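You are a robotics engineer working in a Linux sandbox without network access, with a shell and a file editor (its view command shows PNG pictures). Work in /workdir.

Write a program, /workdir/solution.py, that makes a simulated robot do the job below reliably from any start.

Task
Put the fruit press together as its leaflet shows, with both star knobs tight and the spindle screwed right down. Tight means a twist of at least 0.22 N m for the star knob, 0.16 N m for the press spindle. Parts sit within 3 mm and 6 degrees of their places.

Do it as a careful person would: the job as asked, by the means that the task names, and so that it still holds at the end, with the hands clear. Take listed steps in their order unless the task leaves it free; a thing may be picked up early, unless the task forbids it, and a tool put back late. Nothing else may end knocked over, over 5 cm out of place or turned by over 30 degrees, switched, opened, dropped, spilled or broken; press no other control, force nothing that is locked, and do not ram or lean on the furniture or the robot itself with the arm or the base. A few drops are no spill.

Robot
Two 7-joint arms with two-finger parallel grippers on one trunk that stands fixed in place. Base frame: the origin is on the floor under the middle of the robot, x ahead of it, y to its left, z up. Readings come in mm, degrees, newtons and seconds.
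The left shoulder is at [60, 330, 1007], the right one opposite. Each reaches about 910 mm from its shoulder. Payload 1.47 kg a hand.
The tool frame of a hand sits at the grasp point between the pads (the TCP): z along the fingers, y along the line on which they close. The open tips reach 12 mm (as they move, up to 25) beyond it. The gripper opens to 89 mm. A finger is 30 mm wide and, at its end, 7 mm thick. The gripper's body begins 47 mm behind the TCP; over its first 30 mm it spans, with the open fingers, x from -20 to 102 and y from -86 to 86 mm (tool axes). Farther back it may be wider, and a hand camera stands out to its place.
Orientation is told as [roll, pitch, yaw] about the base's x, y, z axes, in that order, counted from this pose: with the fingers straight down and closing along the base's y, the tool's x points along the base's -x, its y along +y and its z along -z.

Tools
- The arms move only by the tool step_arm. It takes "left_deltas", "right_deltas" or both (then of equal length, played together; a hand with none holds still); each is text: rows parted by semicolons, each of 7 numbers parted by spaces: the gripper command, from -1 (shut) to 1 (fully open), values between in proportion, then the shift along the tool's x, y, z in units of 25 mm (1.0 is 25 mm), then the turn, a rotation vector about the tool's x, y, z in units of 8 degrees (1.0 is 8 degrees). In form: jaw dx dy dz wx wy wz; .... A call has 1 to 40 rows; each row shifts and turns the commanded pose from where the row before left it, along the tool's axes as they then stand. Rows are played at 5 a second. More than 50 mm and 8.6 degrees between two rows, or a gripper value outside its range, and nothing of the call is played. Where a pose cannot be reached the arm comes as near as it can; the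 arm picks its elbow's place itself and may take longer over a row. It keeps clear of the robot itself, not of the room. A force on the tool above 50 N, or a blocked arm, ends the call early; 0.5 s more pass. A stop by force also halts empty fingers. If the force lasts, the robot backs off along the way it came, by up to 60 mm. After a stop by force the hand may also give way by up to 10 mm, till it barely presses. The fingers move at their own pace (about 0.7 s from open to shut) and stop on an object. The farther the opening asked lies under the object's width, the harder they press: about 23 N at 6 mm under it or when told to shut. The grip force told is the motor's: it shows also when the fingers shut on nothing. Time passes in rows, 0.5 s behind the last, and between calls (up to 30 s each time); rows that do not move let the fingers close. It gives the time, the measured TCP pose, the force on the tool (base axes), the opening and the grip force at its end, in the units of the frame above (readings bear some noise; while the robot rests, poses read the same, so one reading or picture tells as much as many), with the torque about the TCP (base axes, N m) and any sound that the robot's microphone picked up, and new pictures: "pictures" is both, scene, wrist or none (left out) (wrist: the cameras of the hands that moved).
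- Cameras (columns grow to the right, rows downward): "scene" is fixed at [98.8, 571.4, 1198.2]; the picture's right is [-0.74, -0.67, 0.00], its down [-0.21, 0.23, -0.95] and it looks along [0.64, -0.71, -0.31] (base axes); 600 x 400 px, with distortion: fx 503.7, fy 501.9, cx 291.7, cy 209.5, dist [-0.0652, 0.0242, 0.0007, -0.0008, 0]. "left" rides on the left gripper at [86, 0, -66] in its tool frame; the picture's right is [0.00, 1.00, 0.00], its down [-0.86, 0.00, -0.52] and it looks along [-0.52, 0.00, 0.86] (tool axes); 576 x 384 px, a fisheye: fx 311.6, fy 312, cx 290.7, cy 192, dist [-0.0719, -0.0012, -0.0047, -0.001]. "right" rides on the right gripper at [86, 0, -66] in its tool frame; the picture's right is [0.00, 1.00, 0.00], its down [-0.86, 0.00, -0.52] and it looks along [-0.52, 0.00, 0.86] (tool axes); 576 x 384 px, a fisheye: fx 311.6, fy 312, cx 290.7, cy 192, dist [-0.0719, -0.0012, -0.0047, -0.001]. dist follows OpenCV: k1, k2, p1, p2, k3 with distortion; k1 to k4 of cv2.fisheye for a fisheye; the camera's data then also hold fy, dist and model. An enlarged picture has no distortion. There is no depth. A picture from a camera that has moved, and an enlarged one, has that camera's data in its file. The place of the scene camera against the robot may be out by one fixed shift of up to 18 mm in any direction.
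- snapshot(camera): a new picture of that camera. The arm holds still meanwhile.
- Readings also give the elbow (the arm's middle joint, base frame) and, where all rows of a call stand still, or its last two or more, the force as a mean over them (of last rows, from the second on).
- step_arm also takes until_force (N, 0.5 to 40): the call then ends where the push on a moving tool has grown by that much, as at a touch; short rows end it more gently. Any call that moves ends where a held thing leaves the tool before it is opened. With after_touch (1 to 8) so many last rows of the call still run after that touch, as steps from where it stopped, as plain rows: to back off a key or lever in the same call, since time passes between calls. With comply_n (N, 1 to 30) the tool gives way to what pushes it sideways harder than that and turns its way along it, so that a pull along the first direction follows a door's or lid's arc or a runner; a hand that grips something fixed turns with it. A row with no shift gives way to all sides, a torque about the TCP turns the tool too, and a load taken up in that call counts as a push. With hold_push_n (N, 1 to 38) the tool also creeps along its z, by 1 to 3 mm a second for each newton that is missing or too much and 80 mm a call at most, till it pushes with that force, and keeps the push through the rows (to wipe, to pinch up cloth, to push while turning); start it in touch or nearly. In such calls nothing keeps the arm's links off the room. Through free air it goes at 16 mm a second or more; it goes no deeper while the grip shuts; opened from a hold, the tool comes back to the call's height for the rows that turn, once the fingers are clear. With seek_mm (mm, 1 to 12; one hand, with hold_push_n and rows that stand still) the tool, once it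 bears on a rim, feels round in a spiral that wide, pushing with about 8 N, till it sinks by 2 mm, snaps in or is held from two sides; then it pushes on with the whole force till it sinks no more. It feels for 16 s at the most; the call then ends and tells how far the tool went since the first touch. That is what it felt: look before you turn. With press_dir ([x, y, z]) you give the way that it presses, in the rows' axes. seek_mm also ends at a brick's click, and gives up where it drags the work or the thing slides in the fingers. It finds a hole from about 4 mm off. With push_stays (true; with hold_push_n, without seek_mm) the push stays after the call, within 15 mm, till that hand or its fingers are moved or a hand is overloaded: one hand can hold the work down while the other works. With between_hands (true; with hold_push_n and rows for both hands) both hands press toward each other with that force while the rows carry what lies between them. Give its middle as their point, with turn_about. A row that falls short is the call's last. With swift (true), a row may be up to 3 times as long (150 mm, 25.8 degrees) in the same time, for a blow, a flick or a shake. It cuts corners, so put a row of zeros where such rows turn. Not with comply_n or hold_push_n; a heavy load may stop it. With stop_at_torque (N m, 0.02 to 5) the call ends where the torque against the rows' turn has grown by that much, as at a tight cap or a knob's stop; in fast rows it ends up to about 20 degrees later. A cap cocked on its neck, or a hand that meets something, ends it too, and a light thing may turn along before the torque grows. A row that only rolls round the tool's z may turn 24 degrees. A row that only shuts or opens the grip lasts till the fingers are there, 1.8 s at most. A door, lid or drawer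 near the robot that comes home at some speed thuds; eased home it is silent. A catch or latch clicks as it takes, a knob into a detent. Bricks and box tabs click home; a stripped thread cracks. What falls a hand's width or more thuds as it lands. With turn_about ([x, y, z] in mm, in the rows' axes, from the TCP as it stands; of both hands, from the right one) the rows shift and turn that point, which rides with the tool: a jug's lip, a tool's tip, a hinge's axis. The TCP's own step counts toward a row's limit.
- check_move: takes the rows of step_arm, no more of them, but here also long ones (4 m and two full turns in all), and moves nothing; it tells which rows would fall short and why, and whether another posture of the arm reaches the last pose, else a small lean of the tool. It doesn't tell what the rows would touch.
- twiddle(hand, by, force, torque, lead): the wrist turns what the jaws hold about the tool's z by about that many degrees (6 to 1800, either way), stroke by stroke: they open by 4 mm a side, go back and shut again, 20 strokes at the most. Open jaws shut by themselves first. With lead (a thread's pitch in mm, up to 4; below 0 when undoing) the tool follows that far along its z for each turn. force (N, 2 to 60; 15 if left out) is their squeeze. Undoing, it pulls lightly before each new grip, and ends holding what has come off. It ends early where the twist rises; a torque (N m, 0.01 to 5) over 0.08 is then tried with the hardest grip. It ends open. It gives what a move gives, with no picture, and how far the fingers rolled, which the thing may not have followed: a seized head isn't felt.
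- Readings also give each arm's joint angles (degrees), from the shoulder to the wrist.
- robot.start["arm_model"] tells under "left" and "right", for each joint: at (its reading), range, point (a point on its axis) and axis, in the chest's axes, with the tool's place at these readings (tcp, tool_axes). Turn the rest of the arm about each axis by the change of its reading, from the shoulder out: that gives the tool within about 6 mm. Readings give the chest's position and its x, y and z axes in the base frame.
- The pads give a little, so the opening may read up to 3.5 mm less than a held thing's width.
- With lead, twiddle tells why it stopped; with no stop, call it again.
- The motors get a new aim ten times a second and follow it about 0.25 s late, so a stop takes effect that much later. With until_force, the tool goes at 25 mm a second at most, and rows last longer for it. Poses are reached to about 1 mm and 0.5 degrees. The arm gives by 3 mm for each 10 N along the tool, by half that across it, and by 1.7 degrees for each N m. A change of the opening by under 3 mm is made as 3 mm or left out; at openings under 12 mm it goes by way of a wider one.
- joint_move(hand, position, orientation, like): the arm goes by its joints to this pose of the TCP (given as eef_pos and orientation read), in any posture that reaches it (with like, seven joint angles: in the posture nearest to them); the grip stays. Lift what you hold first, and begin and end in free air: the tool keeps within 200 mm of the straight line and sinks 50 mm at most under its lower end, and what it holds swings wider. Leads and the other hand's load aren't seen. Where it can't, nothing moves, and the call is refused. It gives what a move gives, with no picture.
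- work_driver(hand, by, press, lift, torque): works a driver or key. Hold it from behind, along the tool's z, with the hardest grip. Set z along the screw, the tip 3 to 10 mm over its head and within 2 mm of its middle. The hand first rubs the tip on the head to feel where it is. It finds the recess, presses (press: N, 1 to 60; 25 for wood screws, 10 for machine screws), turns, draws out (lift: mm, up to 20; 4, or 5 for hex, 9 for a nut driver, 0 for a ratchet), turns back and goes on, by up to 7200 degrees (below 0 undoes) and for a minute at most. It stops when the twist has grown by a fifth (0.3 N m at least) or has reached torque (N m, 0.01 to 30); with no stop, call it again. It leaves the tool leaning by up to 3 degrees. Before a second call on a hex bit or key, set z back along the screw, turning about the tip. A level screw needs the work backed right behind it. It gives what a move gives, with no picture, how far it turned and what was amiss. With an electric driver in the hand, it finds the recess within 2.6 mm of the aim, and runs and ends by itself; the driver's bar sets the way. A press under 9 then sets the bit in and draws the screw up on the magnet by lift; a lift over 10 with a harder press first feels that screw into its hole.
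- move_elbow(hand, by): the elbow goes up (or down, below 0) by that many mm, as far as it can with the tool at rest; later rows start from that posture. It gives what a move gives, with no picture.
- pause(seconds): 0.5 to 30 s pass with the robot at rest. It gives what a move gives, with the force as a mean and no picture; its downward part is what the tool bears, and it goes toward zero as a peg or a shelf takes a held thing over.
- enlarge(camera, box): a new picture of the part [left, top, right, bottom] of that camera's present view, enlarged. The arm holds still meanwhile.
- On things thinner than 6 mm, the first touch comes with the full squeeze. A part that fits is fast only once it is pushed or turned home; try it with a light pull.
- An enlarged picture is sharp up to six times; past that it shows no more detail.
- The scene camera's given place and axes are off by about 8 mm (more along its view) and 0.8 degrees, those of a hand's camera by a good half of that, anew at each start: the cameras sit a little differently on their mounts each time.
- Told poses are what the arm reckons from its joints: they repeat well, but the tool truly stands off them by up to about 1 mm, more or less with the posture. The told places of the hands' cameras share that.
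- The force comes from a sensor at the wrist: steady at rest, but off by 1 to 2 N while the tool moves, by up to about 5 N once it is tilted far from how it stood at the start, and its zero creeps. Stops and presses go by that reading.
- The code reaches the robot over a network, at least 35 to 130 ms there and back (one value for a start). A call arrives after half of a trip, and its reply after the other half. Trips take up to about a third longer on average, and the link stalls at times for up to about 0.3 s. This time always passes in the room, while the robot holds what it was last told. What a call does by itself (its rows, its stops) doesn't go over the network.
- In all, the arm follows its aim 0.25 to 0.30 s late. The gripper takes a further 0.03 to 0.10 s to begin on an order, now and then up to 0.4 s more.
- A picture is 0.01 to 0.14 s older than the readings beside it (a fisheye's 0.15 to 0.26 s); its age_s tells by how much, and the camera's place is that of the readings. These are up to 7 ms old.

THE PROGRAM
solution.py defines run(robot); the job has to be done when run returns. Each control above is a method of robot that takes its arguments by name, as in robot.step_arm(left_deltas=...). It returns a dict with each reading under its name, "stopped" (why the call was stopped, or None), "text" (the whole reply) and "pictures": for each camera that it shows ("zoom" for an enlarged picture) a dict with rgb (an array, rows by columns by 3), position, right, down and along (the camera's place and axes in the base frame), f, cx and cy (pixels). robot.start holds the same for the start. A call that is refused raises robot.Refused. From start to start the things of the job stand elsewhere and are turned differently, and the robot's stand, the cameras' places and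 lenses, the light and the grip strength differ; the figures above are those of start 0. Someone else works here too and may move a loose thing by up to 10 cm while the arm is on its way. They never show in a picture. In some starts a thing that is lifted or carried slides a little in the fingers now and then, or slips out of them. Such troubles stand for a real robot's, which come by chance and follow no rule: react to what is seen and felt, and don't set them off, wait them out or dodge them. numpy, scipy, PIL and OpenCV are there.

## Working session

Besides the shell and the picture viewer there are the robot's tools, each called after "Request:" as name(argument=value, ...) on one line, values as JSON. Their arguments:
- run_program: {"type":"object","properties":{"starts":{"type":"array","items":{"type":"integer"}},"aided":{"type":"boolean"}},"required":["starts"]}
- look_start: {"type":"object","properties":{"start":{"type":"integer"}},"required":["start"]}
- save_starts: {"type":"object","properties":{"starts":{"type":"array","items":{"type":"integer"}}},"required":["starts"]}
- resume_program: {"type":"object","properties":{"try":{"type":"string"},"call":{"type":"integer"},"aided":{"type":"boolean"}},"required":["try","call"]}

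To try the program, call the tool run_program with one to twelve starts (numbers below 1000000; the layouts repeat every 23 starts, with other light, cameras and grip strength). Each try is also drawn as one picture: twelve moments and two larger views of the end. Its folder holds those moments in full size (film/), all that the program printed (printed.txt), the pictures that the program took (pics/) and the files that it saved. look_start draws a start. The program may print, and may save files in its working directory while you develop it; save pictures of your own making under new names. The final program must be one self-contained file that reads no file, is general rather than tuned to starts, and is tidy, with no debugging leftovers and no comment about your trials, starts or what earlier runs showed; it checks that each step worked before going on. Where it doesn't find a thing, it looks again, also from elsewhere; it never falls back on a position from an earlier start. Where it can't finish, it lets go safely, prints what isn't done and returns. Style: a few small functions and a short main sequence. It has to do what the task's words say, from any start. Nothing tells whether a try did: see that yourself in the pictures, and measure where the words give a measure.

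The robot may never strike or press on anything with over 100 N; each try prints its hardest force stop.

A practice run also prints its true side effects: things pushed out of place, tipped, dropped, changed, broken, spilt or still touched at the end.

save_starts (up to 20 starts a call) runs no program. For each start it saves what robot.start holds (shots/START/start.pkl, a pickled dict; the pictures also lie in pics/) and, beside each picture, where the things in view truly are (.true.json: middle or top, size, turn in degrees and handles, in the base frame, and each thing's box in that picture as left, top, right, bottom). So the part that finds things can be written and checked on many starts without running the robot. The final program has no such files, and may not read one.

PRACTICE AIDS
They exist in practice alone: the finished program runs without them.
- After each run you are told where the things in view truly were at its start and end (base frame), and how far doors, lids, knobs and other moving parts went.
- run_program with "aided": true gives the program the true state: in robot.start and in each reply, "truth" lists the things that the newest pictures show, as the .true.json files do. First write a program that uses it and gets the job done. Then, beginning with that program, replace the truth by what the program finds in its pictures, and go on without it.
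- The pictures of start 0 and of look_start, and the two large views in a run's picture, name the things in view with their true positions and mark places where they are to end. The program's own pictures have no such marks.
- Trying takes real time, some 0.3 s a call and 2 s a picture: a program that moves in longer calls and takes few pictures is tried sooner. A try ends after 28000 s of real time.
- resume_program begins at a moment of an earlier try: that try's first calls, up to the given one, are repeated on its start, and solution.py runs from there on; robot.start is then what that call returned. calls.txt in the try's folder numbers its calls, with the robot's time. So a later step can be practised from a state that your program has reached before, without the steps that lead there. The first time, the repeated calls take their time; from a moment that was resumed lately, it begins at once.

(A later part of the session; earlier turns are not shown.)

```bash
cd /workdir && wc -l src/*.py && cat build.py && cat src/1_geometry.py src/2_arm.py
```

```text
  301 src/1_geometry.py
  118 src/2_arm.py
  223 src/3_vision.py
  153 src/4_plan.py
  112 src/5_find.py
  222 src/6_handle.py
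   49 src/7_main.py
 1178 total
import sys,glob
src=''.join(open(f).read() for f in sorted(glob.glob('/workdir/src/*.py')))
open('/workdir/core.py','w').write(src)
for h in sys.argv[1:]:
    src+='\n\n'+open(f'/workdir/hooks/{h}.py').read()
open('/workdir/solution.py','w').write(src)
"""Puts the fruit press together in the order of its leaflet.

Lengths are in mm and angles in degrees; a pose is a 4 x 4 matrix. Every part is a set of convex
solids that serves both to find it in the hand cameras' pictures and to keep the hands clear of it.
"""
import itertools
from collections import namedtuple
from functools import cached_property, lru_cache

import cv2
import numpy as np
from scipy.optimize import least_squares
from scipy.spatial import ConvexHull
from scipy.spatial.transform import Rotation

inv, norm = np.linalg.inv, np.linalg.norm
UP = np.array([0.0, 0.0, 1.0])


class Trouble(Exception):
    """A step did not work out."""


# ---------------------------------------------------------------- poses

def cos(degrees):
    return np.cos(np.radians(degrees))


def shift(x=0.0, y=0.0, z=0.0):
    pose = np.eye(4)
    pose[:3, 3] = x, y, z
    return pose


def turn(axis, degrees):
    pose, i, j = np.eye(4), *{"x": (1, 2), "y": (2, 0), "z": (0, 1)}[axis]
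    c, s = np.cos(np.radians(degrees)), np.sin(np.radians(degrees))
    pose[[i, i, j, j], [i, j, i, j]] = c, -s, s, c
    return pose


def nudge(step):
    """The pose for a shift and a rotation vector."""
    pose = shift(*step[:3])
    pose[:3, :3] = Rotation.from_rotvec(step[3:], degrees=True).as_matrix()
    return pose


def step_between(a, b):
    """The shift and rotation vector that lead from pose a to pose b, in a's axes."""
    pose = inv(a) @ b
    return np.r_[pose[:3, 3], Rotation.from_matrix(pose[:3, :3]).as_rotvec(degrees=True)]


def moved(pose, points):
    return np.asarray(points, float) @ pose[:3, :3].T + pose[:3, 3]


def raised(pose, height):
    return shift(z=height) @ pose


def swung(pose, centre, degrees):
    """The pose turned about the upright line through centre."""
    return shift(*centre) @ turn("z", degrees) @ shift(*-np.asarray(centre)) @ pose


def bearing(vector):
    return np.degrees(np.arctan2(vector[1], vector[0]))


def wrapped(angle, period=360):
    return (angle + period / 2) % period - period / 2


def pointing(heading, lean):
    """Tool axes that lean from straight down toward heading, with the camera on the upper side."""
    return turn("z", heading) @ turn("y", -lean) @ turn("x", 180)


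def heading_of(tool):
    return bearing(tool[:3, 1]) + 90


def angle_between(a, b):
    """Between unit vectors."""
    return np.degrees(np.arccos(np.clip((a * b).sum(axis=-1), -1, 1)))


def square_to(axis, vector):
    """The unit vector along the part of vector that is square to the unit vector axis."""
    part = vector - (vector * axis).sum(axis=-1, keepdims=True) * axis
    return part / (norm(part, axis=-1, keepdims=True) + 1e-9)


def tilt_of(pose):
    return angle_between(pose[:3, 2], UP)


# ---------------------------------------------------------------- shapes

class Solid:
    """A convex body. Its outline is sought in pictures if seen; it hides and blocks if hard."""

    def __init__(self, corners, seen=True, hard=True):
        hull = ConvexHull(corners)
        self.corners, self.seen, self.hard = hull.points, seen, hard
        self.planes = np.unique(hull.equations.round(4), axis=0)
        self.faces = hull.points[hull.simplices]

    def surface(self, spacing):
        """Points strewn over the faces."""
        points = []
        for a, b, c in self.faces:
            u, v = np.meshgrid(*(np.linspace(0, 1, int(length / spacing) + 2)
                                 for length in (max(norm(b - a), norm(c - a)), norm(c - b))))
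            u, v = u.reshape(-1, 1), v.reshape(-1, 1)
            points.append(a + u * (b - a) + u * v * (c - b))
        points = np.vstack(points)
        return points[np.unique((points / (0.6 * spacing)).round(), axis=0, return_index=True)[1]]

    def hides(self, points, eye):
        """Which of the points lie behind or in this body, seen from eye."""
        rays = eye - points
        rays /= norm(rays, axis=1, keepdims=True)
        depth = -(points @ self.planes[:, :3].T + self.planes[:, 3] + 0.15)
        rate = rays @ self.planes[:, :3].T + 1e-9
        enter = np.where(rate < 0, depth / rate, 0).max(axis=1)
        leave = np.where(rate > 0, depth / rate, np.inf).min(axis=1)
        return leave > np.maximum(enter, 0)


def slab(x, y, z0, z1):
    return np.array(list(itertools.product((-x, x), (-y, y), (z0, z1))), float)


def circle(radius, z, count=12):
    angles = np.linspace(0, 2 * np.pi, count, endpoint=False)
    return np.column_stack([radius * np.cos(angles), radius * np.sin(angles), np.full(count, z)])


def lathe(*profile, x=0, y=0):
    """The corners of an upright round body, from (radius, height) pairs."""
    return np.vstack([circle(radius, z, 48 if radius > 30 else 24) for radius, z in profile]) + (x, y, 0)


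def rod(radius, z0, z1, x=0, y=0):
    return lathe((radius, z0), (radius, z1), x=x, y=y)


def disc(radius, z, x=0, y=0):
    """A circle that shows on a face."""
    return Solid(rod(radius, z, z + 0.02, x, y), hard=False)


def ring(inner, outer, z0, z1):
    sector = [(r * np.cos(a), r * np.sin(a), z) for r in (inner, outer) for a in (-0.131, 0.131) for z in (z0, z1)]
    return [Solid(moved(turn("z", a), sector), seen=False) for a in range(0, 360, 15)]


def grid(xs, ys, zs):
    return np.array(list(itertools.product(xs, ys, zs)), float)


class Shape:
    """A kind of thing, upright with its foot at the origin.

    It looks the same after a turn by period; marks are (colour, points) pairs by which it is told from afar.
    """

    def __init__(self, name, period, solids, marks=(), spacing=4):
        self.name, self.period, self.solids, self.marks = name, period, solids, marks
        hard = [solid for solid in solids if solid.hard]
        self.points = np.vstack([solid.surface(spacing) for solid in hard])
        self.boxes = np.array([(solid.corners.min(axis=0), solid.corners.max(axis=0)) for solid in hard])
        self.middle = (self.points.min(axis=0) + self.points.max(axis=0)) / 2
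        self.radius = norm(self.points - self.middle, axis=1).max()
        self.spins = np.array([turn("z", angle) for angle in range(0, 360, period)])


class Thing:
    def __init__(self, shape, pose):
        self.shape, self.pose, self.fitted = shape, pose, False

    @property
    def middle(self):
        return moved(self.pose, self.shape.middle)

    def hides(self, points, eye):
        points, eye = moved(inv(self.pose), points), moved(inv(self.pose), eye)
        return np.any([solid.hides(points, eye) for solid in self.shape.solids if solid.hard], axis=0)


# Heights on the press count from the table.
ROD_Y, ROD_TOP, POST_TOP, BEAM_FOOT, BEAM_TOP, NUT_TOP = 118, 192, 100, 160, 182, 188
SOCKET_RADIUS, SOCKET_FLOOR, SOCKET_TOP, HOOP_FOOT = 60, 27, 46, 113

BASE = Shape("base", 180, [
    Solid(slab(99.6, 154.7, 1.4, 20.2)), Solid(lathe((90.5, 20.5), (91.3, 39.7)), hard=False), disc(86.7, 39.7),
    *ring(87.2, 90.8, 20, 39.4), Solid(rod(70, 20, SOCKET_TOP), seen=False),
    Solid(slab(14, 5, 20, 34) - (104, 0, 0), seen=False),
    *(disc(3.8, 22, x, y) for x in (-82, 82) for y in (-138, 138)),
    *(Solid(rod(radius, z0, z1, y=y)) for y in (-ROD_Y, ROD_Y)
      for radius, z0, z1 in ((16.7, 20.4, 28.5), (10.8, 29, POST_TOP), (3.8, POST_TOP, ROD_TOP - 1.5)))],
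    [("red", np.vstack([circle(30, 25), circle(80, 30)])),
     ("wood", grid((-85, -45, 45, 85), (-140, -105, 105, 140), [20]))], spacing=7)
STAVE = Shape("stave", 180, [Solid(np.vstack([slab(11.9, 5, 0, 97), slab(10.8, 3.9, 97, 100)]))],
              [("pale wood", grid((-7, 7), [0], (10, 30, 50, 70, 90))),
               ("table", grid((-25, 25), (-5, 5), (10, 50, 90)))], spacing=3)
SLOTS = [shift(x, y, 6) for x in range(-95, 96, 38) for y in (-36, 36)]
RACK = Shape("stave rack", 180, [
    Solid(slab(119.2, 47.3, 0, 5)), *(Solid(slab(119, 11, 5, 22) + (0, y, 0), seen=False) for y in (-36, 36))], spacing=7)
FULL_RACK = Shape("stave rack", 180, RACK.solids + [Solid(moved(slot, STAVE.solids[0].corners)) for slot in SLOTS],
                  [("slate", grid(range(-100, 101, 40), (-12, 12), [6])),
                   ("pale wood", np.array([moved(slot, (0, 0, 95)) for slot in SLOTS]))], spacing=20)
HOOP = Shape("hoop", 15, [Solid(rod(70.9, 0, 18), hard=False), disc(56.1, 17), *ring(56.7, 70.4, 0, 16.5)],
             [("red", circle(63, 15)), ("table", circle(35, 0))])
PLATE = Shape("pressing plate", 15, [
    Solid(rod(52.9, 0.5, 15.3)), Solid(lathe((15.6, 15.6), (15.6, 81), (13.5, 83.5))), disc(13.2, 84.5)],
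    [("wood", circle(45, 12)), ("steel", circle(7, 85, 4)), ("table", circle(70, 0))])
SLEEVE = Shape("sleeve", 15, [Solid(rod(11, 0, 60)), disc(11, 60), disc(4.5, 59.9)],
               [("black", grid([0], [0], [57])), ("steel", circle(8.3, 60, 8)), ("table", circle(26, 0))])
BEAM = Shape("crossbeam", 180, [
    Solid(slab(139.6, 17.8, 0.5, 22)), Solid(rod(14, 22.3, 28)), disc(7.5, 28), disc(4.4, 22, -ROD_Y), disc(4.4, 22, ROD_Y)],
    [("brass", circle(11, 27, 8)), ("wood", grid((-132, -95, -50, 50, 95, 132), (-10, 10), [20]))])
LOBE = [(r * cos(a + 90), r * cos(a)) for a in range(-36, 37, 6) for r in (0, 16.35 + 1.65 * cos(5 * a))]
KNOB = Shape("star knob", 72, [Solid(rod(9, 0, 10), seen=False), Solid(rod(14.3, 10.5, 24), seen=False)] + [
    Solid(moved(turn("z", a), [(scale * x, scale * y, z) for x, y in LOBE for z in heights]), seen=not hard, hard=hard)
    for a in range(0, 360, 72) for scale, heights, hard in ((1, (11.5, 22), False), (0.98, (11, 22.5), True))],
    [("black", circle(10, 20, 8)), ("table", circle(32, 0))])
PILOT, HUB_FOOT, BAR_HEIGHT = 36, 52, 72
SPINDLE = Shape("spindle", 180, [
    Solid(lathe((2.6, 0), (4.6, 2), (4.6, PILOT))), Solid(rod(7, PILOT - 0.5, HUB_FOOT), seen=False),
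    Solid(lathe((11.8, HUB_FOOT), (13.8, HUB_FOOT + 2), (13.8, 80), (11.8, 82))),
    *(Solid(moved(shift(z=BAR_HEIGHT) @ turn("y", a), rod(3.9, 13, 46))) for a in (-90, 90))],
    [("red", grid((-7, 7), [0], (68, 78))),
     ("steel", np.vstack([grid((-40, -32, -24, 24, 32, 40), [0], [BAR_HEIGHT]), grid([0], [0], (10, 25))]))], spacing=3)
STAND = Shape("spindle stand", 180, [Solid(slab(19.9, 17.8, 0.3, 40)), disc(7.7, 40), Solid(slab(31.8, 17.8, 0, 3.7))],
              [("pale wood", grid((-14, 14), (-12, 0, 12), [38])), ("table", grid((-42, 0, 42), (-32, 32), [0]))])
LEAFLET = Shape("leaflet", 360, [Solid(moved(turn("y", 38), slab(1, 210, 2, 297)))],
                [("paper", moved(turn("y", 38), grid([0], range(-200, 201, 50), [8]))),
                 ("paper", moved(turn("y", 38), grid([0], (-203, 203), (10, 40, 70, 100)))),
                 ("table", np.vstack([grid([-12], range(-200, 201, 100), [0]), grid((0, 20), (-250, 250), [0])]))], spacing=10)


# ---------------------------------------------------------------- the hand

def finger_reach(opening):
    """How far the fingertips stand beyond the TCP."""
    return np.sqrt(55 ** 2 - (opening / 2 - 9) ** 2) - 30


@lru_cache(None)
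def hand_boxes(opening):
    """The fingers, their links, the gripper's body and the camera as (low, high) corners in tool axes."""
    y, z = opening / 2, finger_reach(opening)
    finger = [((-16, y, z - 50), (16, y + 7, z)), ((-9, y, z - 50), (9, y + 14, z - 12)),
              ((-15, y, -50), (15, y + 18, z - 39)), ((-8, y, z - 78), (8, y + 33, z - 50)),
              ((-7, 40, -88), (7, 53 + 0.73 * y, z - 62))]
    other = [((x0, -y1, z0), (x1, -y0, z1)) for (x0, y0, z0), (x1, y1, z1) in finger]
    body = [((-23, -50, -75), (23, 50, -47)), ((-29, -50, -110), (29, 50, -75)), ((-38, -48, -200), (38, 48, -110)),
            ((-56, -15, -121), (0, 15, -84)), ((70, -15, -102), (108, 15, -64)), ((0, -8, -132), (85, 8, -90))]
    return np.array(finger + other + body, float)


@lru_cache(None)
def hand_shape(opening):
    """What the hand hides from its own camera."""
    boxes = hand_boxes(opening)[:11]
    return Shape("hand", 360, [Solid(list(itertools.product(*box.T)), seen=False) for box in boxes], spacing=50)


# The open hand comes to a grip, and leaves it, along the fingers for the length lead, and else straight down.
Grip = namedtuple("Grip", "pose width opening cost lead")


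def grip_at(top, heading, lean, forward, depth, width, opening, cost=0.0, lead=0):
    """A grip whose fingers reach so far forward of the point top and so deep under it, in the thing's axes."""
    tip = shift(forward - 15 * cos(lean), 0, 15 * cos(90 - lean) - depth)
    pose = shift(*top) @ turn("z", heading) @ tip @ pointing(0, lean) @ shift(z=-finger_reach(width))
    return Grip(pose, width, opening, cost + abs(lean - 28) / 15, lead)


GRIPS = {
    STAVE: [grip_at((0, 0, 100), 0, lean, forward, depth, 10, 17, (22 - depth) / 5 + (forward - 13) / 9)
            for lean in (10, 20, 30, 40) for forward in (13, 18, 22) for depth in (22, 16, 11)]
    + [grip_at((0, 0, 100), 90, lean, 30 * cos(lean) - 3, 11.3, 24, 29, 3) for lean in (15, 25, 35, 45)],
    HOOP: [grip_at((0, side * 62.7, 18), 0, lean, 30 * cos(lean) + 0.4 * (lean - 45), 13, 16.5, 32)
           for side in (-1, 1) for lean in (25, 35, 45, 52, 60)],
    PLATE: [grip_at((0, 0, 85), 0, lean, 15, depth, 32, 48, (30 - depth) / 8)
            for lean in (10, 20, 30, 40, 50, 60) for depth in (30, 22)],
    SLEEVE: [grip_at((0, 0, 60), 0, lean, 14, depth, 22, opening, (38 - opening) / 10 + (28 - depth) / 8)
             for lean in (0, 10, 20, 30, 40, 50) for depth, opening in ((28, 38), (18, 30))],
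    BEAM: [grip_at((x, 0, 22), 0, lean, 15, 18, 36, opening, abs(x) / 30 + (52 - opening) / 10)
           for x in (-30, 0, 30) for lean in (10, 20, 30, 40) for opening in (52, 44)],
    KNOB: [grip_at((0, 0, 26), heading, lean, 15, depth, 33, opening, (46 - opening) / 6)
           for heading in (0, 180) for lean in (0, 10, 20, 30, 40) for depth, opening in ((21, 46), (11 + lean / 5, 40))],
    SPINDLE: [grip_at((0, 0, 82), 0, lean, 14, 28, 28, 42) for lean in (10, 20, 30, 40, 50, 60)]
    + [grip_at((0, 0, 82), 90, lean, 7, 47.5, 28, 40, lead=22) for lean in (55, 62, 70, 80)],
}


# ---------------------------------------------------------------- driving an arm

CAMERA = shift(86, 0, -66) @ turn("y", -31.2) @ turn("z", 90)
DOWNWARD = turn("y", 180)


def line(start, end, stride=40, swing=8.4):
    """Poses in even steps from start (left out) to end."""
    step = step_between(start, end)
    count = int(max(norm(step[:3]) / stride, norm(step[3:]) / swing)) + 1
    return [start @ nudge(step * (i + 1) / count) for i in range(count)]


def arc(pose, axis, start, end, swing):
    """The pose turned about the upright line through axis, in even steps from the angle start (left out) to end."""
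    return [swung(pose, axis, angle) for angle in np.linspace(start, end, int(abs(end - start) / swing) + 2)[1:]]


class Arm:
    """One arm: its readings, its camera, the opening asked of its fingers and what it holds."""

    def __init__(self, robot, side):
        self.robot, self.side = robot, side
        self.shoulder = np.add(robot.start["chest position"], robot.start["arm_model"][side]["point"][0])
        self.lens = robot.start["pictures"][side]
        self.mount = np.eye(4)
        self.load = self.grip = None
        self.read(robot.start)
        self.opening = self.width

    def read(self, reply):
        self.pose = shift(*reply[self.side + "_eef_pos"])
        self.pose[:3, :3] = Rotation.from_euler("xyz", reply[self.side + "_orientation"], degrees=True).as_matrix()
        self.pose = self.pose @ DOWNWARD
        self.width = reply[self.side + "_width"]
        self.force = np.array(reply[self.side + "_wrist_force"])
        self.torque = np.array(reply[self.side + "_wrist_torque"])
        if self.load:
            self.load.pose = self.pose @ inv(self.grip)

    def wrist(self, tools):
        """Where the middle of the wrist lies from the shoulder at these tool poses, and the way from it to the hand."""
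        back = tools[..., :3, 3] - 246.8 * tools[..., :3, 2] - self.shoulder
        outward = square_to(tools[..., :3, 2], back)
        return back - 76 * outward, outward

    def strain(self, tools, slack=0):
        """How awkward these tool poses are: stretched, cramped, with the wrist straight or rolled. Infinite beyond reach."""
        wrist, outward = self.wrist(tools)
        length = norm(wrist, axis=-1, keepdims=True)
        along, fingers = wrist / length, tools[..., :3, 2]
        droop = 12.8 + np.degrees(np.arccos(np.clip((34716 + length ** 2) / (702.4 * length), -1, 1)))
        forearm = along * cos(droop) - square_to(along, UP) * cos(90 - droop)
        under = angle_between(square_to(forearm, fingers), square_to(forearm, -UP)) < 125
        bend, roll = angle_between(forearm, fingers) * np.where(under, 1, -1), angle_between(outward, tools[..., :3, 0])
        spare = 648.8 - length[..., 0]
        strain = (np.maximum(45 - spare, 0) + np.maximum(spare - 260, 0) / 3 + np.maximum(30 - bend, 0)) / 15 + (roll / 90) ** 2
        return np.where((spare > 6 - slack) & (roll < 160 + slack) & (fingers[..., 2] < 0.1), strain, np.inf)

    def play(self, poses, **options):
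        """Passes through the poses; returns why the arm stopped, or None."""
        jaw = np.clip(self.opening / 44.45 - 1, -1, 1)
        for first in range(0, len(poses), 36):
            lead_in = [] if options.get("swift") else line(self.pose, poses[first], 48, 8.5)[:-1]
            batch = [self.pose, *lead_in, *poses[first:first + 36]]
            rows = [np.r_[jaw, step_between(a, b) / (25, 25, 25, 8, 8, 8)] for a, b in zip(batch, batch[1:])]
            text = ";".join(" ".join(f"{value:.5f}" for value in row) for row in rows)
            reply = self.robot.step_arm(**{self.side + "_deltas": text}, **options)
            self.read(reply)
            if reply["stopped"]:
                return reply["stopped"]
        return None

    def check_at(self, goal):
        if norm(self.pose[:3, 3] - goal[:3, 3]) > 8:
            raise Trouble(f"the {self.side} arm fell short")

    def travel(self, poses, **options):
        """Moves through free air."""
        stopped = self.play(poses + poses[-1:], **options)
        if stopped:
            raise Trouble(f"the {self.side} arm was stopped: {stopped}")
        self.check_at(poses[-1])

    def feel(self, goals, force, stride=8):
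        """Goes through the goals until the push has grown by force; true if it touched."""
        if self.play([pose for a, b in zip([self.pose] + goals, goals) for pose in line(a, b, stride)], until_force=force):
            return True
        self.check_at(goals[-1])
        return False

    def set_opening(self, opening):
        self.opening = opening
        self.play([self.pose])

    def twist(self, axis):
        """The torque on the resting hand about the upright line through axis, in N m."""
        self.read(self.robot.pause(seconds=0.6))
        return (self.torque + np.cross(self.pose[:3, 3] - axis, self.force) / 1000)[2]

    def swing_to(self, goal):
        """Goes to goal by the joints, into a posture with the elbow up and the wrist untwisted."""
        angles = Rotation.from_matrix((goal @ inv(DOWNWARD))[:3, :3]).as_euler("xyz", degrees=True)
        self.read(self.robot.joint_move(hand=self.side, position=goal[:3, 3].tolist(), orientation=angles.tolist(),
                                        like=[0, 0, 0, 110, 0, 60, 0]))

    def picture(self, point, radius):
        """An enlarged picture of all within radius of point."""
        x, y, z = moved(inv(self.pose @ CAMERA @ self.mount), point)
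        angle = np.arctan2(np.hypot(x, y), z)
        scale = self.lens["f"] * angle * (1 + self.lens["dist"][0] * angle ** 2) / max(np.hypot(x, y), 1e-6)
        size = np.array(self.lens["rgb"].shape[1::-1])
        half = np.clip(self.lens["f"] * np.arctan(max(radius, 64) / norm((x, y, z))), 48, size[1] / 2)
        centre = np.clip((self.lens["cx"] + scale * x, self.lens["cy"] + scale * y), half, size - half)
        reply = self.robot.enlarge(camera=self.side, box=[int(v) for v in (*centre - half, *centre + half)])
        return View(reply["pictures"]["zoom"], self)
```

```bash
cd /workdir && cat src/4_plan.py src/6_handle.py src/7_main.py
```

```text
# ---------------------------------------------------------------- planning clear of things

# A goal is a pose on a host, reached straight down from hover above it, the last part (entry) in a fit. The thing may
# be let go at one of the gaps above it; swing is the clockwise turn that starts its thread there.
Goal = namedtuple("Goal", "host pose hover entry gaps swing", defaults=(0, (0,), 0))
Stance = namedtuple("Stance", "cost pose thing")
Plan = namedtuple("Plan", "cost arm grip take put")
HOVER = 55
PADS = np.r_[np.tile((0, 0.5, 2, 3, 4), 2), np.full(6, 4), 58, 68, 60, 60, 60]


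def box_gaps(boxes, points):
    """The distance from each box to the nearest of the points."""
    outside = np.maximum(np.maximum(boxes[:, :1] - points, points - boxes[:, 1:]), 0)
    return np.sqrt((outside ** 2).sum(axis=2).min(axis=1))


class Bench:
    """The two arms, and what is known of the table and the things on it."""

    def __init__(self, robot):
        self.arms = [Arm(robot, side) for side in ("right", "left")]
        self.table, self.things, self.active = 740.0, [], None

    def all(self, shape, fitted=False):
        return [thing for thing in self.things if thing.shape is shape and thing.fitted == fitted]

    def gap(self, pose, boxes, pads, skip, horizon=17):
        """The least distance, up to horizon, from the padded boxes at this pose to the table and the things."""
        pads, inverse = np.broadcast_to(pads, len(boxes)), inv(pose)
        lowest = moved(pose, boxes.mean(axis=1))[:, 2] - (boxes[:, 1] - boxes[:, 0]) / 2 @ np.abs(pose[2, :3])
        least = min(horizon, (lowest - pads).min() - self.table)
        for thing in self.things:
            near = box_gaps(boxes, moved(inverse, [thing.middle])) - pads < thing.shape.radius + least
            if thing is not skip and least > 0 and near.any():
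                points, reach = moved(inverse @ thing.pose, thing.shape.points), (pads[near] + least)[:, None]
                points = points[((points > (boxes[near, 0] - reach).min(axis=0))
                                 & (points < (boxes[near, 1] + reach).max(axis=0))).all(axis=1)]
                if len(points):
                    least = min(least, (box_gaps(boxes[near], points) - pads[near]).min())
        return least

    def clearance(self, arm, tool, opening, skip=None):
        """How far the hand, the wrist and the forearm keep from everything."""
        wrist = arm.wrist(tool)[0]
        links = moved(inv(tool), arm.shoulder + wrist * (1 - np.array([[0], [80], [160], [240]]) / norm(wrist)))
        balls = np.vstack([(0, 0, -246), links])[:, None].repeat(2, axis=1)
        return self.gap(tool, np.vstack([hand_boxes(round(opening)), balls]), PADS, skip)

    def is_clear(self, arm, poses, opening, load, grip, slack):
        return (np.isfinite(arm.strain(np.array(poses[1:]), slack)).all()
                and all(self.clearance(arm, pose, opening, load) > 9 - slack
                        and (not load or self.gap(pose @ inv(grip), load.shape.boxes, 0, load) > 9 - slack)
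                        for pose in poses[::-3] + poses[-2::-3] + poses[-3::-3]))

    def route(self, arm, start, end, opening, load=None, grip=None, slack=0):
        """The corners of a short clear way that rises straight from start and sinks straight to end, or None."""
        def column(pose):
            rise = (raised(pose, height) for height in (0, 20, 45, 70, 95, 125, 160, 200, 250))
            return [next(rise), *itertools.takewhile(lambda above: np.isfinite(arm.strain(above, slack)), rise)]

        def length(a, b):
            step = step_between(a, b)
            return max(norm(step[:3]), 5 * norm(step[3:])) + 40 * (norm(step) > 1)

        first, last = column(start), column(end)
        fronts = [shift(min(600 - pose[0, 3], -50)) @ pose for pose in (start, end)]
        between = (fronts[0][:3, 3] + fronts[1][:3, 3]) / 2
        fronts.append(shift(*between) @ pointing(bearing(between - arm.shoulder), 25))
        corners = first + [raised(pose, self.table + z - pose[2, 3]) for pose in fronts for z in (200, 270, 330)] + last
        left = [length(corner, end) for corner in corners]
        queue, reached = [(length(start, pose) + left[i], [i]) for i, pose in enumerate(first)], set()
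        while queue:
            queue.sort(reverse=True)
            total, way = queue.pop()
            a, b = corners[way[-2:][0]], corners[way[-1]]
            if way[-1] not in reached and self.is_clear(arm, [a] + line(a, b, 14, 6), opening, load, grip, slack):
                if way[-1] >= len(corners) - len(last):
                    return [start, *(corners[i] for i in way), end]
                reached.add(way[-1])
                queue += [(total - left[way[-1]] + length(b, corners[i]) + left[i], way + [i])
                          for i in range(len(first), len(corners)) if i not in reached]
        return None

    def move(self, arm, end, opening=None):
        """Takes the arm and its load to the tool pose end, once the other arm is out of the way."""
        if self.active not in (None, arm):
            self.park(self.active)
        self.active = arm
        arm.opening = arm.opening if opening is None else opening
        trip = arm, arm.pose, end, max(arm.width, arm.opening), arm.load, arm.grip
        way = self.route(*trip, slack=-7) or self.route(*trip, slack=1) or self.route(*trip, slack=5)
        if not way:
            raise Trouble(f"no clear way for the {arm.side} arm")
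        poses = []
        for a, b in zip(way, way[1:]):
            if norm(step_between(a, b)) > 1:
                poses += line(a, b) + [b]
        arm.travel(poses[:-1] or [end])

    def parking(self, arm):
        return shift(620, np.sign(arm.shoulder[1]) * 540, self.table + 340) @ pointing(0, 25)

    def park(self, arm):
        self.move(arm, self.parking(arm))
        self.active = None

    def stances(self, arm, grip, options, hover, swing=0):
        """Those of the (cost, pose of the thing, thing) options that the arm reaches with this grip, easiest first."""
        poses = np.array([option.pose for option in options])
        tools = [poses @ grip.pose, shift(z=hover) @ poses @ grip.pose, poses @ turn("z", -swing) @ grip.pose]
        costs = arm.strain(np.array(tools)).max(axis=0) + [option.cost for option in options]
        return [options[i]._replace(cost=costs[i]) for i in np.argsort(costs) if np.isfinite(costs[i])]

    def best_clear(self, arm, grip, stances, swing=0):
        """The best of the stances in which the hand has room, both open and shut; tight ones cost more."""
        best = Stance(np.inf, None, None)
        for stance in stances:
            if stance.cost >= best.cost:
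                break
            room = 15
            for angle in np.arange(0, swing + 1, 20):
                tool = stance.pose @ turn("z", -angle) @ grip.pose
                for opening in (grip.opening, grip.width):
                    room = min(room, self.clearance(arm, tool, opening, stance.thing)) if room > 1.5 else room
            if room > 1.5 and stance.cost + 4 / room < best.cost:
                best = stance._replace(cost=stance.cost + 4 / room)
        return best

    def plan(self, things, goal):
        """The easiest way to take one of the things and to put it down at the goal with the same grip, or None."""
        shape, options, plans = things[0].shape, [], []
        takes = [Stance(0, thing.pose @ spin, thing) for thing in things for spin in shape.spins]
        puts = [Stance(gap / 4, raised(goal.pose, gap) @ spin, things[0] if len(things) == 1 else None)
                for gap in goal.gaps for spin in (HOOP if goal.swing else shape).spins]
        for arm, grip in itertools.product(self.arms, GRIPS[shape]):
            ends = self.stances(arm, grip, takes, HOVER), self.stances(arm, grip, puts, goal.hover, goal.swing)
            if all(ends):
                cost = grip.cost + (arm is not self.active)
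                options.append((cost + ends[0][0].cost + ends[1][0].cost, cost, arm, grip, *ends))
        for bound, cost, arm, grip, takes, puts in sorted(options, key=lambda option: option[0]):
            if plans and bound > plans[-1].cost:
                break
            put = self.best_clear(arm, grip, puts, goal.swing)
            take = self.best_clear(arm, grip, takes) if put.pose is not None else put
            cost += take.cost + put.cost
            if cost < (plans[-1].cost if plans else np.inf) and self.route(
                    arm, raised(take.pose @ grip.pose, HOVER), raised(put.pose @ grip.pose, goal.hover),
                    grip.width, take.thing, grip.pose):
                plans.append(Plan(cost, arm, grip, take, put))
        return plans[-1] if plans else None


# ---------------------------------------------------------------- taking and fitting a part

def way_out(tool, grip):
    """The poses by which the open hand leaves a grip."""
    back = tool @ shift(z=-grip.lead)
    return [back, raised(back, HOVER)]


def let_go(arm, grip):
    """Opens the fingers and takes the hand clear."""
    arm.load = None
    arm.set_opening(grip.opening)
    back, above = way_out(arm.pose, grip)
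    arm.travel(line(arm.pose, back, 10) + line(back, above, 14))


def is_still_there(bench, arm, thing):
    """Corrects where a loose thing lies from a close picture."""
    view = arm.picture(thing.middle, thing.shape.radius + 10)
    match = fit([view], thing, (4, 4, 0, 0, 0, yaw_span(thing, 5)), bench.things)
    if match.score > 0.45:
        thing.pose = match.pose
    return match.score > 0.45


def search(bench, arm, thing):
    """Looks for a thing that is no longer where it was: first around that place, then everywhere."""
    bench.things.remove(thing)
    x, y = np.clip(thing.middle[0], 560, 800), thing.middle[1]
    views = [look_down(bench, arm, x - 40 + dx, y + dy) for dx, dy in ((-50, -90), (50, 0), (-50, 90))]
    found = find(bench, views, thing.shape, thing.middle) or find(bench, survey(bench, 30), thing.shape)
    if found:
        bench.things.append(found)


def take(bench, plan):
    """Takes hold of the planned thing; false if it lay too far off for that plan."""
    arm, grip, thing = plan.arm, plan.grip, plan.take.thing
    planned = plan.take.pose @ grip.pose
    hold = inv(thing.pose) @ planned
    bench.move(arm, way_out(planned, grip)[-1], grip.opening)
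    if not is_still_there(bench, arm, thing):
        search(bench, arm, thing)
        return False
    tool = thing.pose @ hold
    if bench.clearance(arm, tool, grip.opening, thing) < 0.3:
        return False
    back, above = way_out(tool, grip)
    arm.travel(line(arm.pose, above) + line(above, raised(back, 40), 10))
    blocked = arm.feel([back, tool], 6)
    offset = step_between(tool, arm.pose) * (1, 0, 1, 0, 1, 0)
    if not blocked:
        arm.set_opening(0)
    if blocked or abs(arm.width + 1 - grip.width) > 4:
        let_go(arm, grip)
        raise Trouble(f"the {thing.shape.name} was missed")
    arm.load, arm.grip = thing, hold @ nudge(offset)
    arm.travel(line(arm.pose, raised(arm.pose, 25), 8))
    return True


def gauge_load(bench, arm):
    """Measures how the load sits in the fingers, in which it may have slid."""
    view = arm.picture(arm.load.middle, arm.load.shape.radius + 15)
    still, slid = (fit([view], arm.load, spans, bench.things, arm.pose)
                   for spans in ((1.5, 0.8, 1, 1, 1.5, 1), (8, 0.8, 12, 1, 12, 1)))
    match = slid if slid.score > still.score + 0.08 else still
    if match.score > 0.45:
        arm.load.pose, arm.grip = match.pose, inv(match.pose) @ arm.pose


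def sighted(bench, arm, goal):
    """The correction that a picture from here makes to the goal's place."""
    view = arm.picture(goal.pose[:3, 3], 150)
    match = fit([view], goal.host, (2.5, 2.5, 0, 0, 0, 0.6), bench.things)
    return match.pose @ inv(goal.host.pose) if match.score > 0.6 else np.eye(4)


def lower_in(arm, goal, put):
    """Lowers the load to the pose put, feeling for the opening if it lands beside it; true if it went in."""
    def height():
        return arm.load.pose[2, 3] - put[2, 3]

    tool, gap = put @ arm.grip, put[2, 3] - goal.pose[2, 3]
    mouth = goal.entry - gap + 4
    arm.travel(line(arm.pose, raised(tool, height())))
    touched = (arm.feel([raised(tool, mouth + 3)], 6)
               or arm.feel([raised(tool, mouth), raised(tool, -3 if gap < 1 else 0)], 5, stride=3))
    if touched and 3 < height() < mouth:
        arm.play([arm.pose], hold_push_n=6, seek_mm=4, press_dir=(-arm.pose[2, :3]).tolist())
    return height() < 3


def thread_takes(arm, goal, hanging):
    """Turns the load clockwise; true if a light pull then shows that its thread holds."""
    axis = arm.load.pose[:3, 3]
    arm.play(arc(raised(arm.pose, -0.5), axis, 0, -goal.swing, 6), stop_at_torque=0.25)
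    for _ in range(4):
        arm.play([raised(arm.pose, 2)])
        if hanging - arm.force[2] > 3:
            return True
    return False


def set_down(bench, plan, goal):
    """Carries the load to the goal and lets go of it there."""
    arm, thing = plan.arm, plan.arm.load
    for _ in range(3):
        bench.move(arm, raised(plan.put.pose, goal.hover) @ arm.grip)
        gauge_load(bench, arm)
        put, hanging = sighted(bench, arm, goal) @ plan.put.pose, arm.force[2]
        if lower_in(arm, goal, put) and (not goal.swing or thread_takes(arm, goal, hanging)):
            break
        arm.travel(line(arm.pose, raised(arm.pose, put[2, 3] + goal.hover - thing.pose[2, 3]), 10))
    else:
        raise Trouble(f"the {thing.shape.name} does not go in")
    thing.pose = goal.pose @ turn("z", bearing((inv(goal.pose) @ (thing.pose if goal.swing else plan.put.pose))[:, 0]))
    let_go(arm, plan.grip)
    view = arm.picture(thing.middle, thing.shape.radius + 15)
    match = fit([view], thing, (2, 2, 10, 1.5, 1.5, yaw_span(thing, 4)), bench.things)
    thing.fitted = True


def put_in(bench, shape, goal):
    """Gets a part of this shape into the goal, and returns it."""
    for _ in range(6):
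        plan = bench.plan(bench.all(shape), goal) if bench.all(shape) else None
        if not plan:
            raise Trouble(f"no way to bring a {shape.name}")
        if take(bench, plan):
            set_down(bench, plan, goal)
            return plan.take.thing
    raise Trouble(f"the {shape.name} is not in its place")


# ---------------------------------------------------------------- tightening

KNOB_PITCH, KNOB_TWIST = 1.5, 0.32
SPINDLE_PITCH, SPINDLE_TWIST, CRANK_RADIUS = 4, 0.25, 39
# The shut fingers beside the spindle's hub, with their tips below its bar.
CRANKS = [grip_at((0, 0, BAR_HEIGHT), 0, lean, 15 * cos(lean) + 13.5 * np.tan(np.radians(lean)), 17, 0, 0)
          for lean in (15, 20, 25, 30, 35)]


def widest_stroke(bench, knob):
    """The arm, grip and tool pose for the widest stroke that can be made on a knob, and that stroke."""
    options = [Stance(0, knob.pose @ spin, knob) for spin in KNOB.spins]
    for sweep in (144, 108, 72, 36):
        choices = [(stance.cost + grip.cost, arm, grip, stance.pose @ grip.pose)
                   for arm in bench.arms for grip in GRIPS[KNOB][::2]
                   for stance in [bench.best_clear(arm, grip, bench.stances(arm, grip, options, HOVER, sweep), sweep)]
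                   if stance.cost < 8]
        if choices:
            return (*min(choices, key=lambda choice: choice[0])[1:], sweep)
    raise Trouble("a star knob is out of reach")


def tighten_knob(bench, knob):
    """Screws a knob down stroke by stroke until it takes the twist."""
    arm, grip, tool, sweep = widest_stroke(bench, knob)
    axis, seat = knob.pose[:3, 3], bench.table + BEAM_TOP
    bench.move(arm, raised(tool, HOVER), grip.opening)
    arm.feel([tool], 6)
    rest = arm.twist(axis)
    for turned in range(0, 4000, sweep):
        start = raised(tool, max(seat - axis[2], -KNOB_PITCH * (turned + sweep / 2) / 360))
        back = wrapped(heading_of(start) - heading_of(arm.pose) - sweep / 2) + sweep / 2
        arm.travel(arc(start, axis, -back, 0, 22), swift=True)
        arm.set_opening(0)
        if arm.play(arc(start, axis, 0, -sweep, 8), stop_at_torque=0.2):
            for _ in range(10):
                if arm.twist(axis) - rest > KNOB_TWIST:
                    knob.pose = raised(knob.pose, seat - axis[2])
                    let_go(arm, grip)
                    return
                arm.play([swung(arm.pose, axis, -2)])
        arm.set_opening(grip.opening)
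    let_go(arm, grip)
    raise Trouble("a star knob does not come tight")


def crank_stance(bench, spindle):
    """The arm, and its tool pose on the spindle's axis, that best go round the spindle."""
    drop, choices = bench.table + NUT_TOP - HUB_FOOT - spindle.pose[2, 3], []
    for arm, grip, heading in itertools.product(bench.arms, CRANKS, range(-90, 91, 15)):
        tool = shift(*spindle.pose[:3, 3]) @ turn("z", heading) @ grip.pose
        tools = np.array([shift(x, y, z) @ tool for x, y, _ in circle(CRANK_RADIUS, 0, 8) for z in (drop, HOVER)])
        choices.append((arm.strain(tools).max() + grip.cost, arm, tool, tools[::2]))
    for cost, arm, tool, tools in sorted(choices, key=lambda choice: choice[0]):
        if np.isfinite(cost) and all(bench.clearance(arm, pose, 0, spindle) > 3 for pose in tools):
            return arm, tool
    raise Trouble("the spindle is out of reach")


def tighten_spindle(bench, spindle):
    """Cranks the spindle down by its bar, slowly toward the end, until it takes the twist."""
    arm, tool = crank_stance(bench, spindle)
    axis, start = spindle.pose[:3, 3], bearing(spindle.pose[:, 0]) + 90
    travel = axis[2] - (bench.table + NUT_TOP - HUB_FOOT)

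    def crank(angle):
        drop = min(travel, SPINDLE_PITCH * angle / 360)
        return shift(CRANK_RADIUS * cos(start - angle), CRANK_RADIUS * cos(start - angle - 90), -drop) @ tool

    bench.move(arm, raised(crank(0), HOVER), 0)
    arm.feel([crank(0)], 6)
    rest, turned, full = arm.twist(axis), 0, 360 * travel / SPINDLE_PITCH
    while turned < full + 900:
        stride = 6 if turned < full - 400 else 1.8
        stopped = arm.play([crank(turned + stride * i) for i in range(1, 37)], until_force=4)
        aside = arm.pose[:3, 3] - tool[:3, 3]
        turned += wrapped(start - bearing(aside) - turned - 120) + 120
        for _ in range(10 if stopped else 0):
            if arm.twist(axis) - rest > SPINDLE_TWIST:
                arm.travel([crank(turned - 8), crank(turned - 16)] + line(crank(turned - 16), raised(crank(turned - 16), HOVER), 14))
                spindle.pose = raised(spindle.pose, -travel)
                return
            turned += 1
            arm.play([crank(turned)])
    raise Trouble("the spindle does not come tight")


# ---------------------------------------------------------------- the job

def fit_staves(bench, base):
    """The far sockets come first and apart, as they may be reached only with the fingers on a stave's edges."""
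    for angle in (0, -60, 60, -30, -90, -120, 30, -150, 90, 120, 150, 180):
        socket = base.pose @ turn("z", angle) @ shift(SOCKET_RADIUS, 0, SOCKET_FLOOR) @ turn("z", 90)
        put_in(bench, STAVE, Goal(base, socket, 112, SOCKET_TOP - SOCKET_FLOOR, (0, 5, 9, 14)))


def fit_hoop(bench, base):
    put_in(bench, HOOP, Goal(base, base.pose @ shift(z=HOOP_FOOT), 40, 14, (0, 5, 9)))


def fit_plate(bench, base):
    put_in(bench, PLATE, Goal(base, base.pose @ shift(z=SOCKET_TOP), 105, 85))


def fit_sleeves(bench, base):
    for y in (-ROD_Y, ROD_Y):
        put_in(bench, SLEEVE, Goal(base, base.pose @ shift(0, y, POST_TOP), 106, ROD_TOP - POST_TOP))


def fit_beam(bench, base):
    put_in(bench, BEAM, Goal(base, base.pose @ shift(z=BEAM_FOOT) @ turn("z", 90), 46, ROD_TOP - BEAM_FOOT))


def fit_knobs(bench, base):
    for y in (ROD_Y, -ROD_Y):
        tighten_knob(bench, put_in(bench, KNOB, Goal(base, base.pose @ shift(0, y, ROD_TOP - 1), 18, swing=60)))


def fit_spindle(bench, base):
    beam = bench.all(BEAM, fitted=True)[0]
    nut = base.pose @ shift(z=NUT_TOP - PILOT)
    tighten_spindle(bench, put_in(bench, SPINDLE, Goal(beam, nut, PILOT + 16, PILOT, swing=60)))


STEPS = [("staves", fit_staves), ("hoop", fit_hoop), ("pressing plate", fit_plate), ("sleeves", fit_sleeves),
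         ("crossbeam", fit_beam), ("star knobs", fit_knobs), ("spindle", fit_spindle)]


def run(robot):
    bench = Bench(robot)
    get_bearings(bench)
    for name, step in STEPS:
        step(bench, bench.all(BASE)[0])
    bench.park(bench.active)
```

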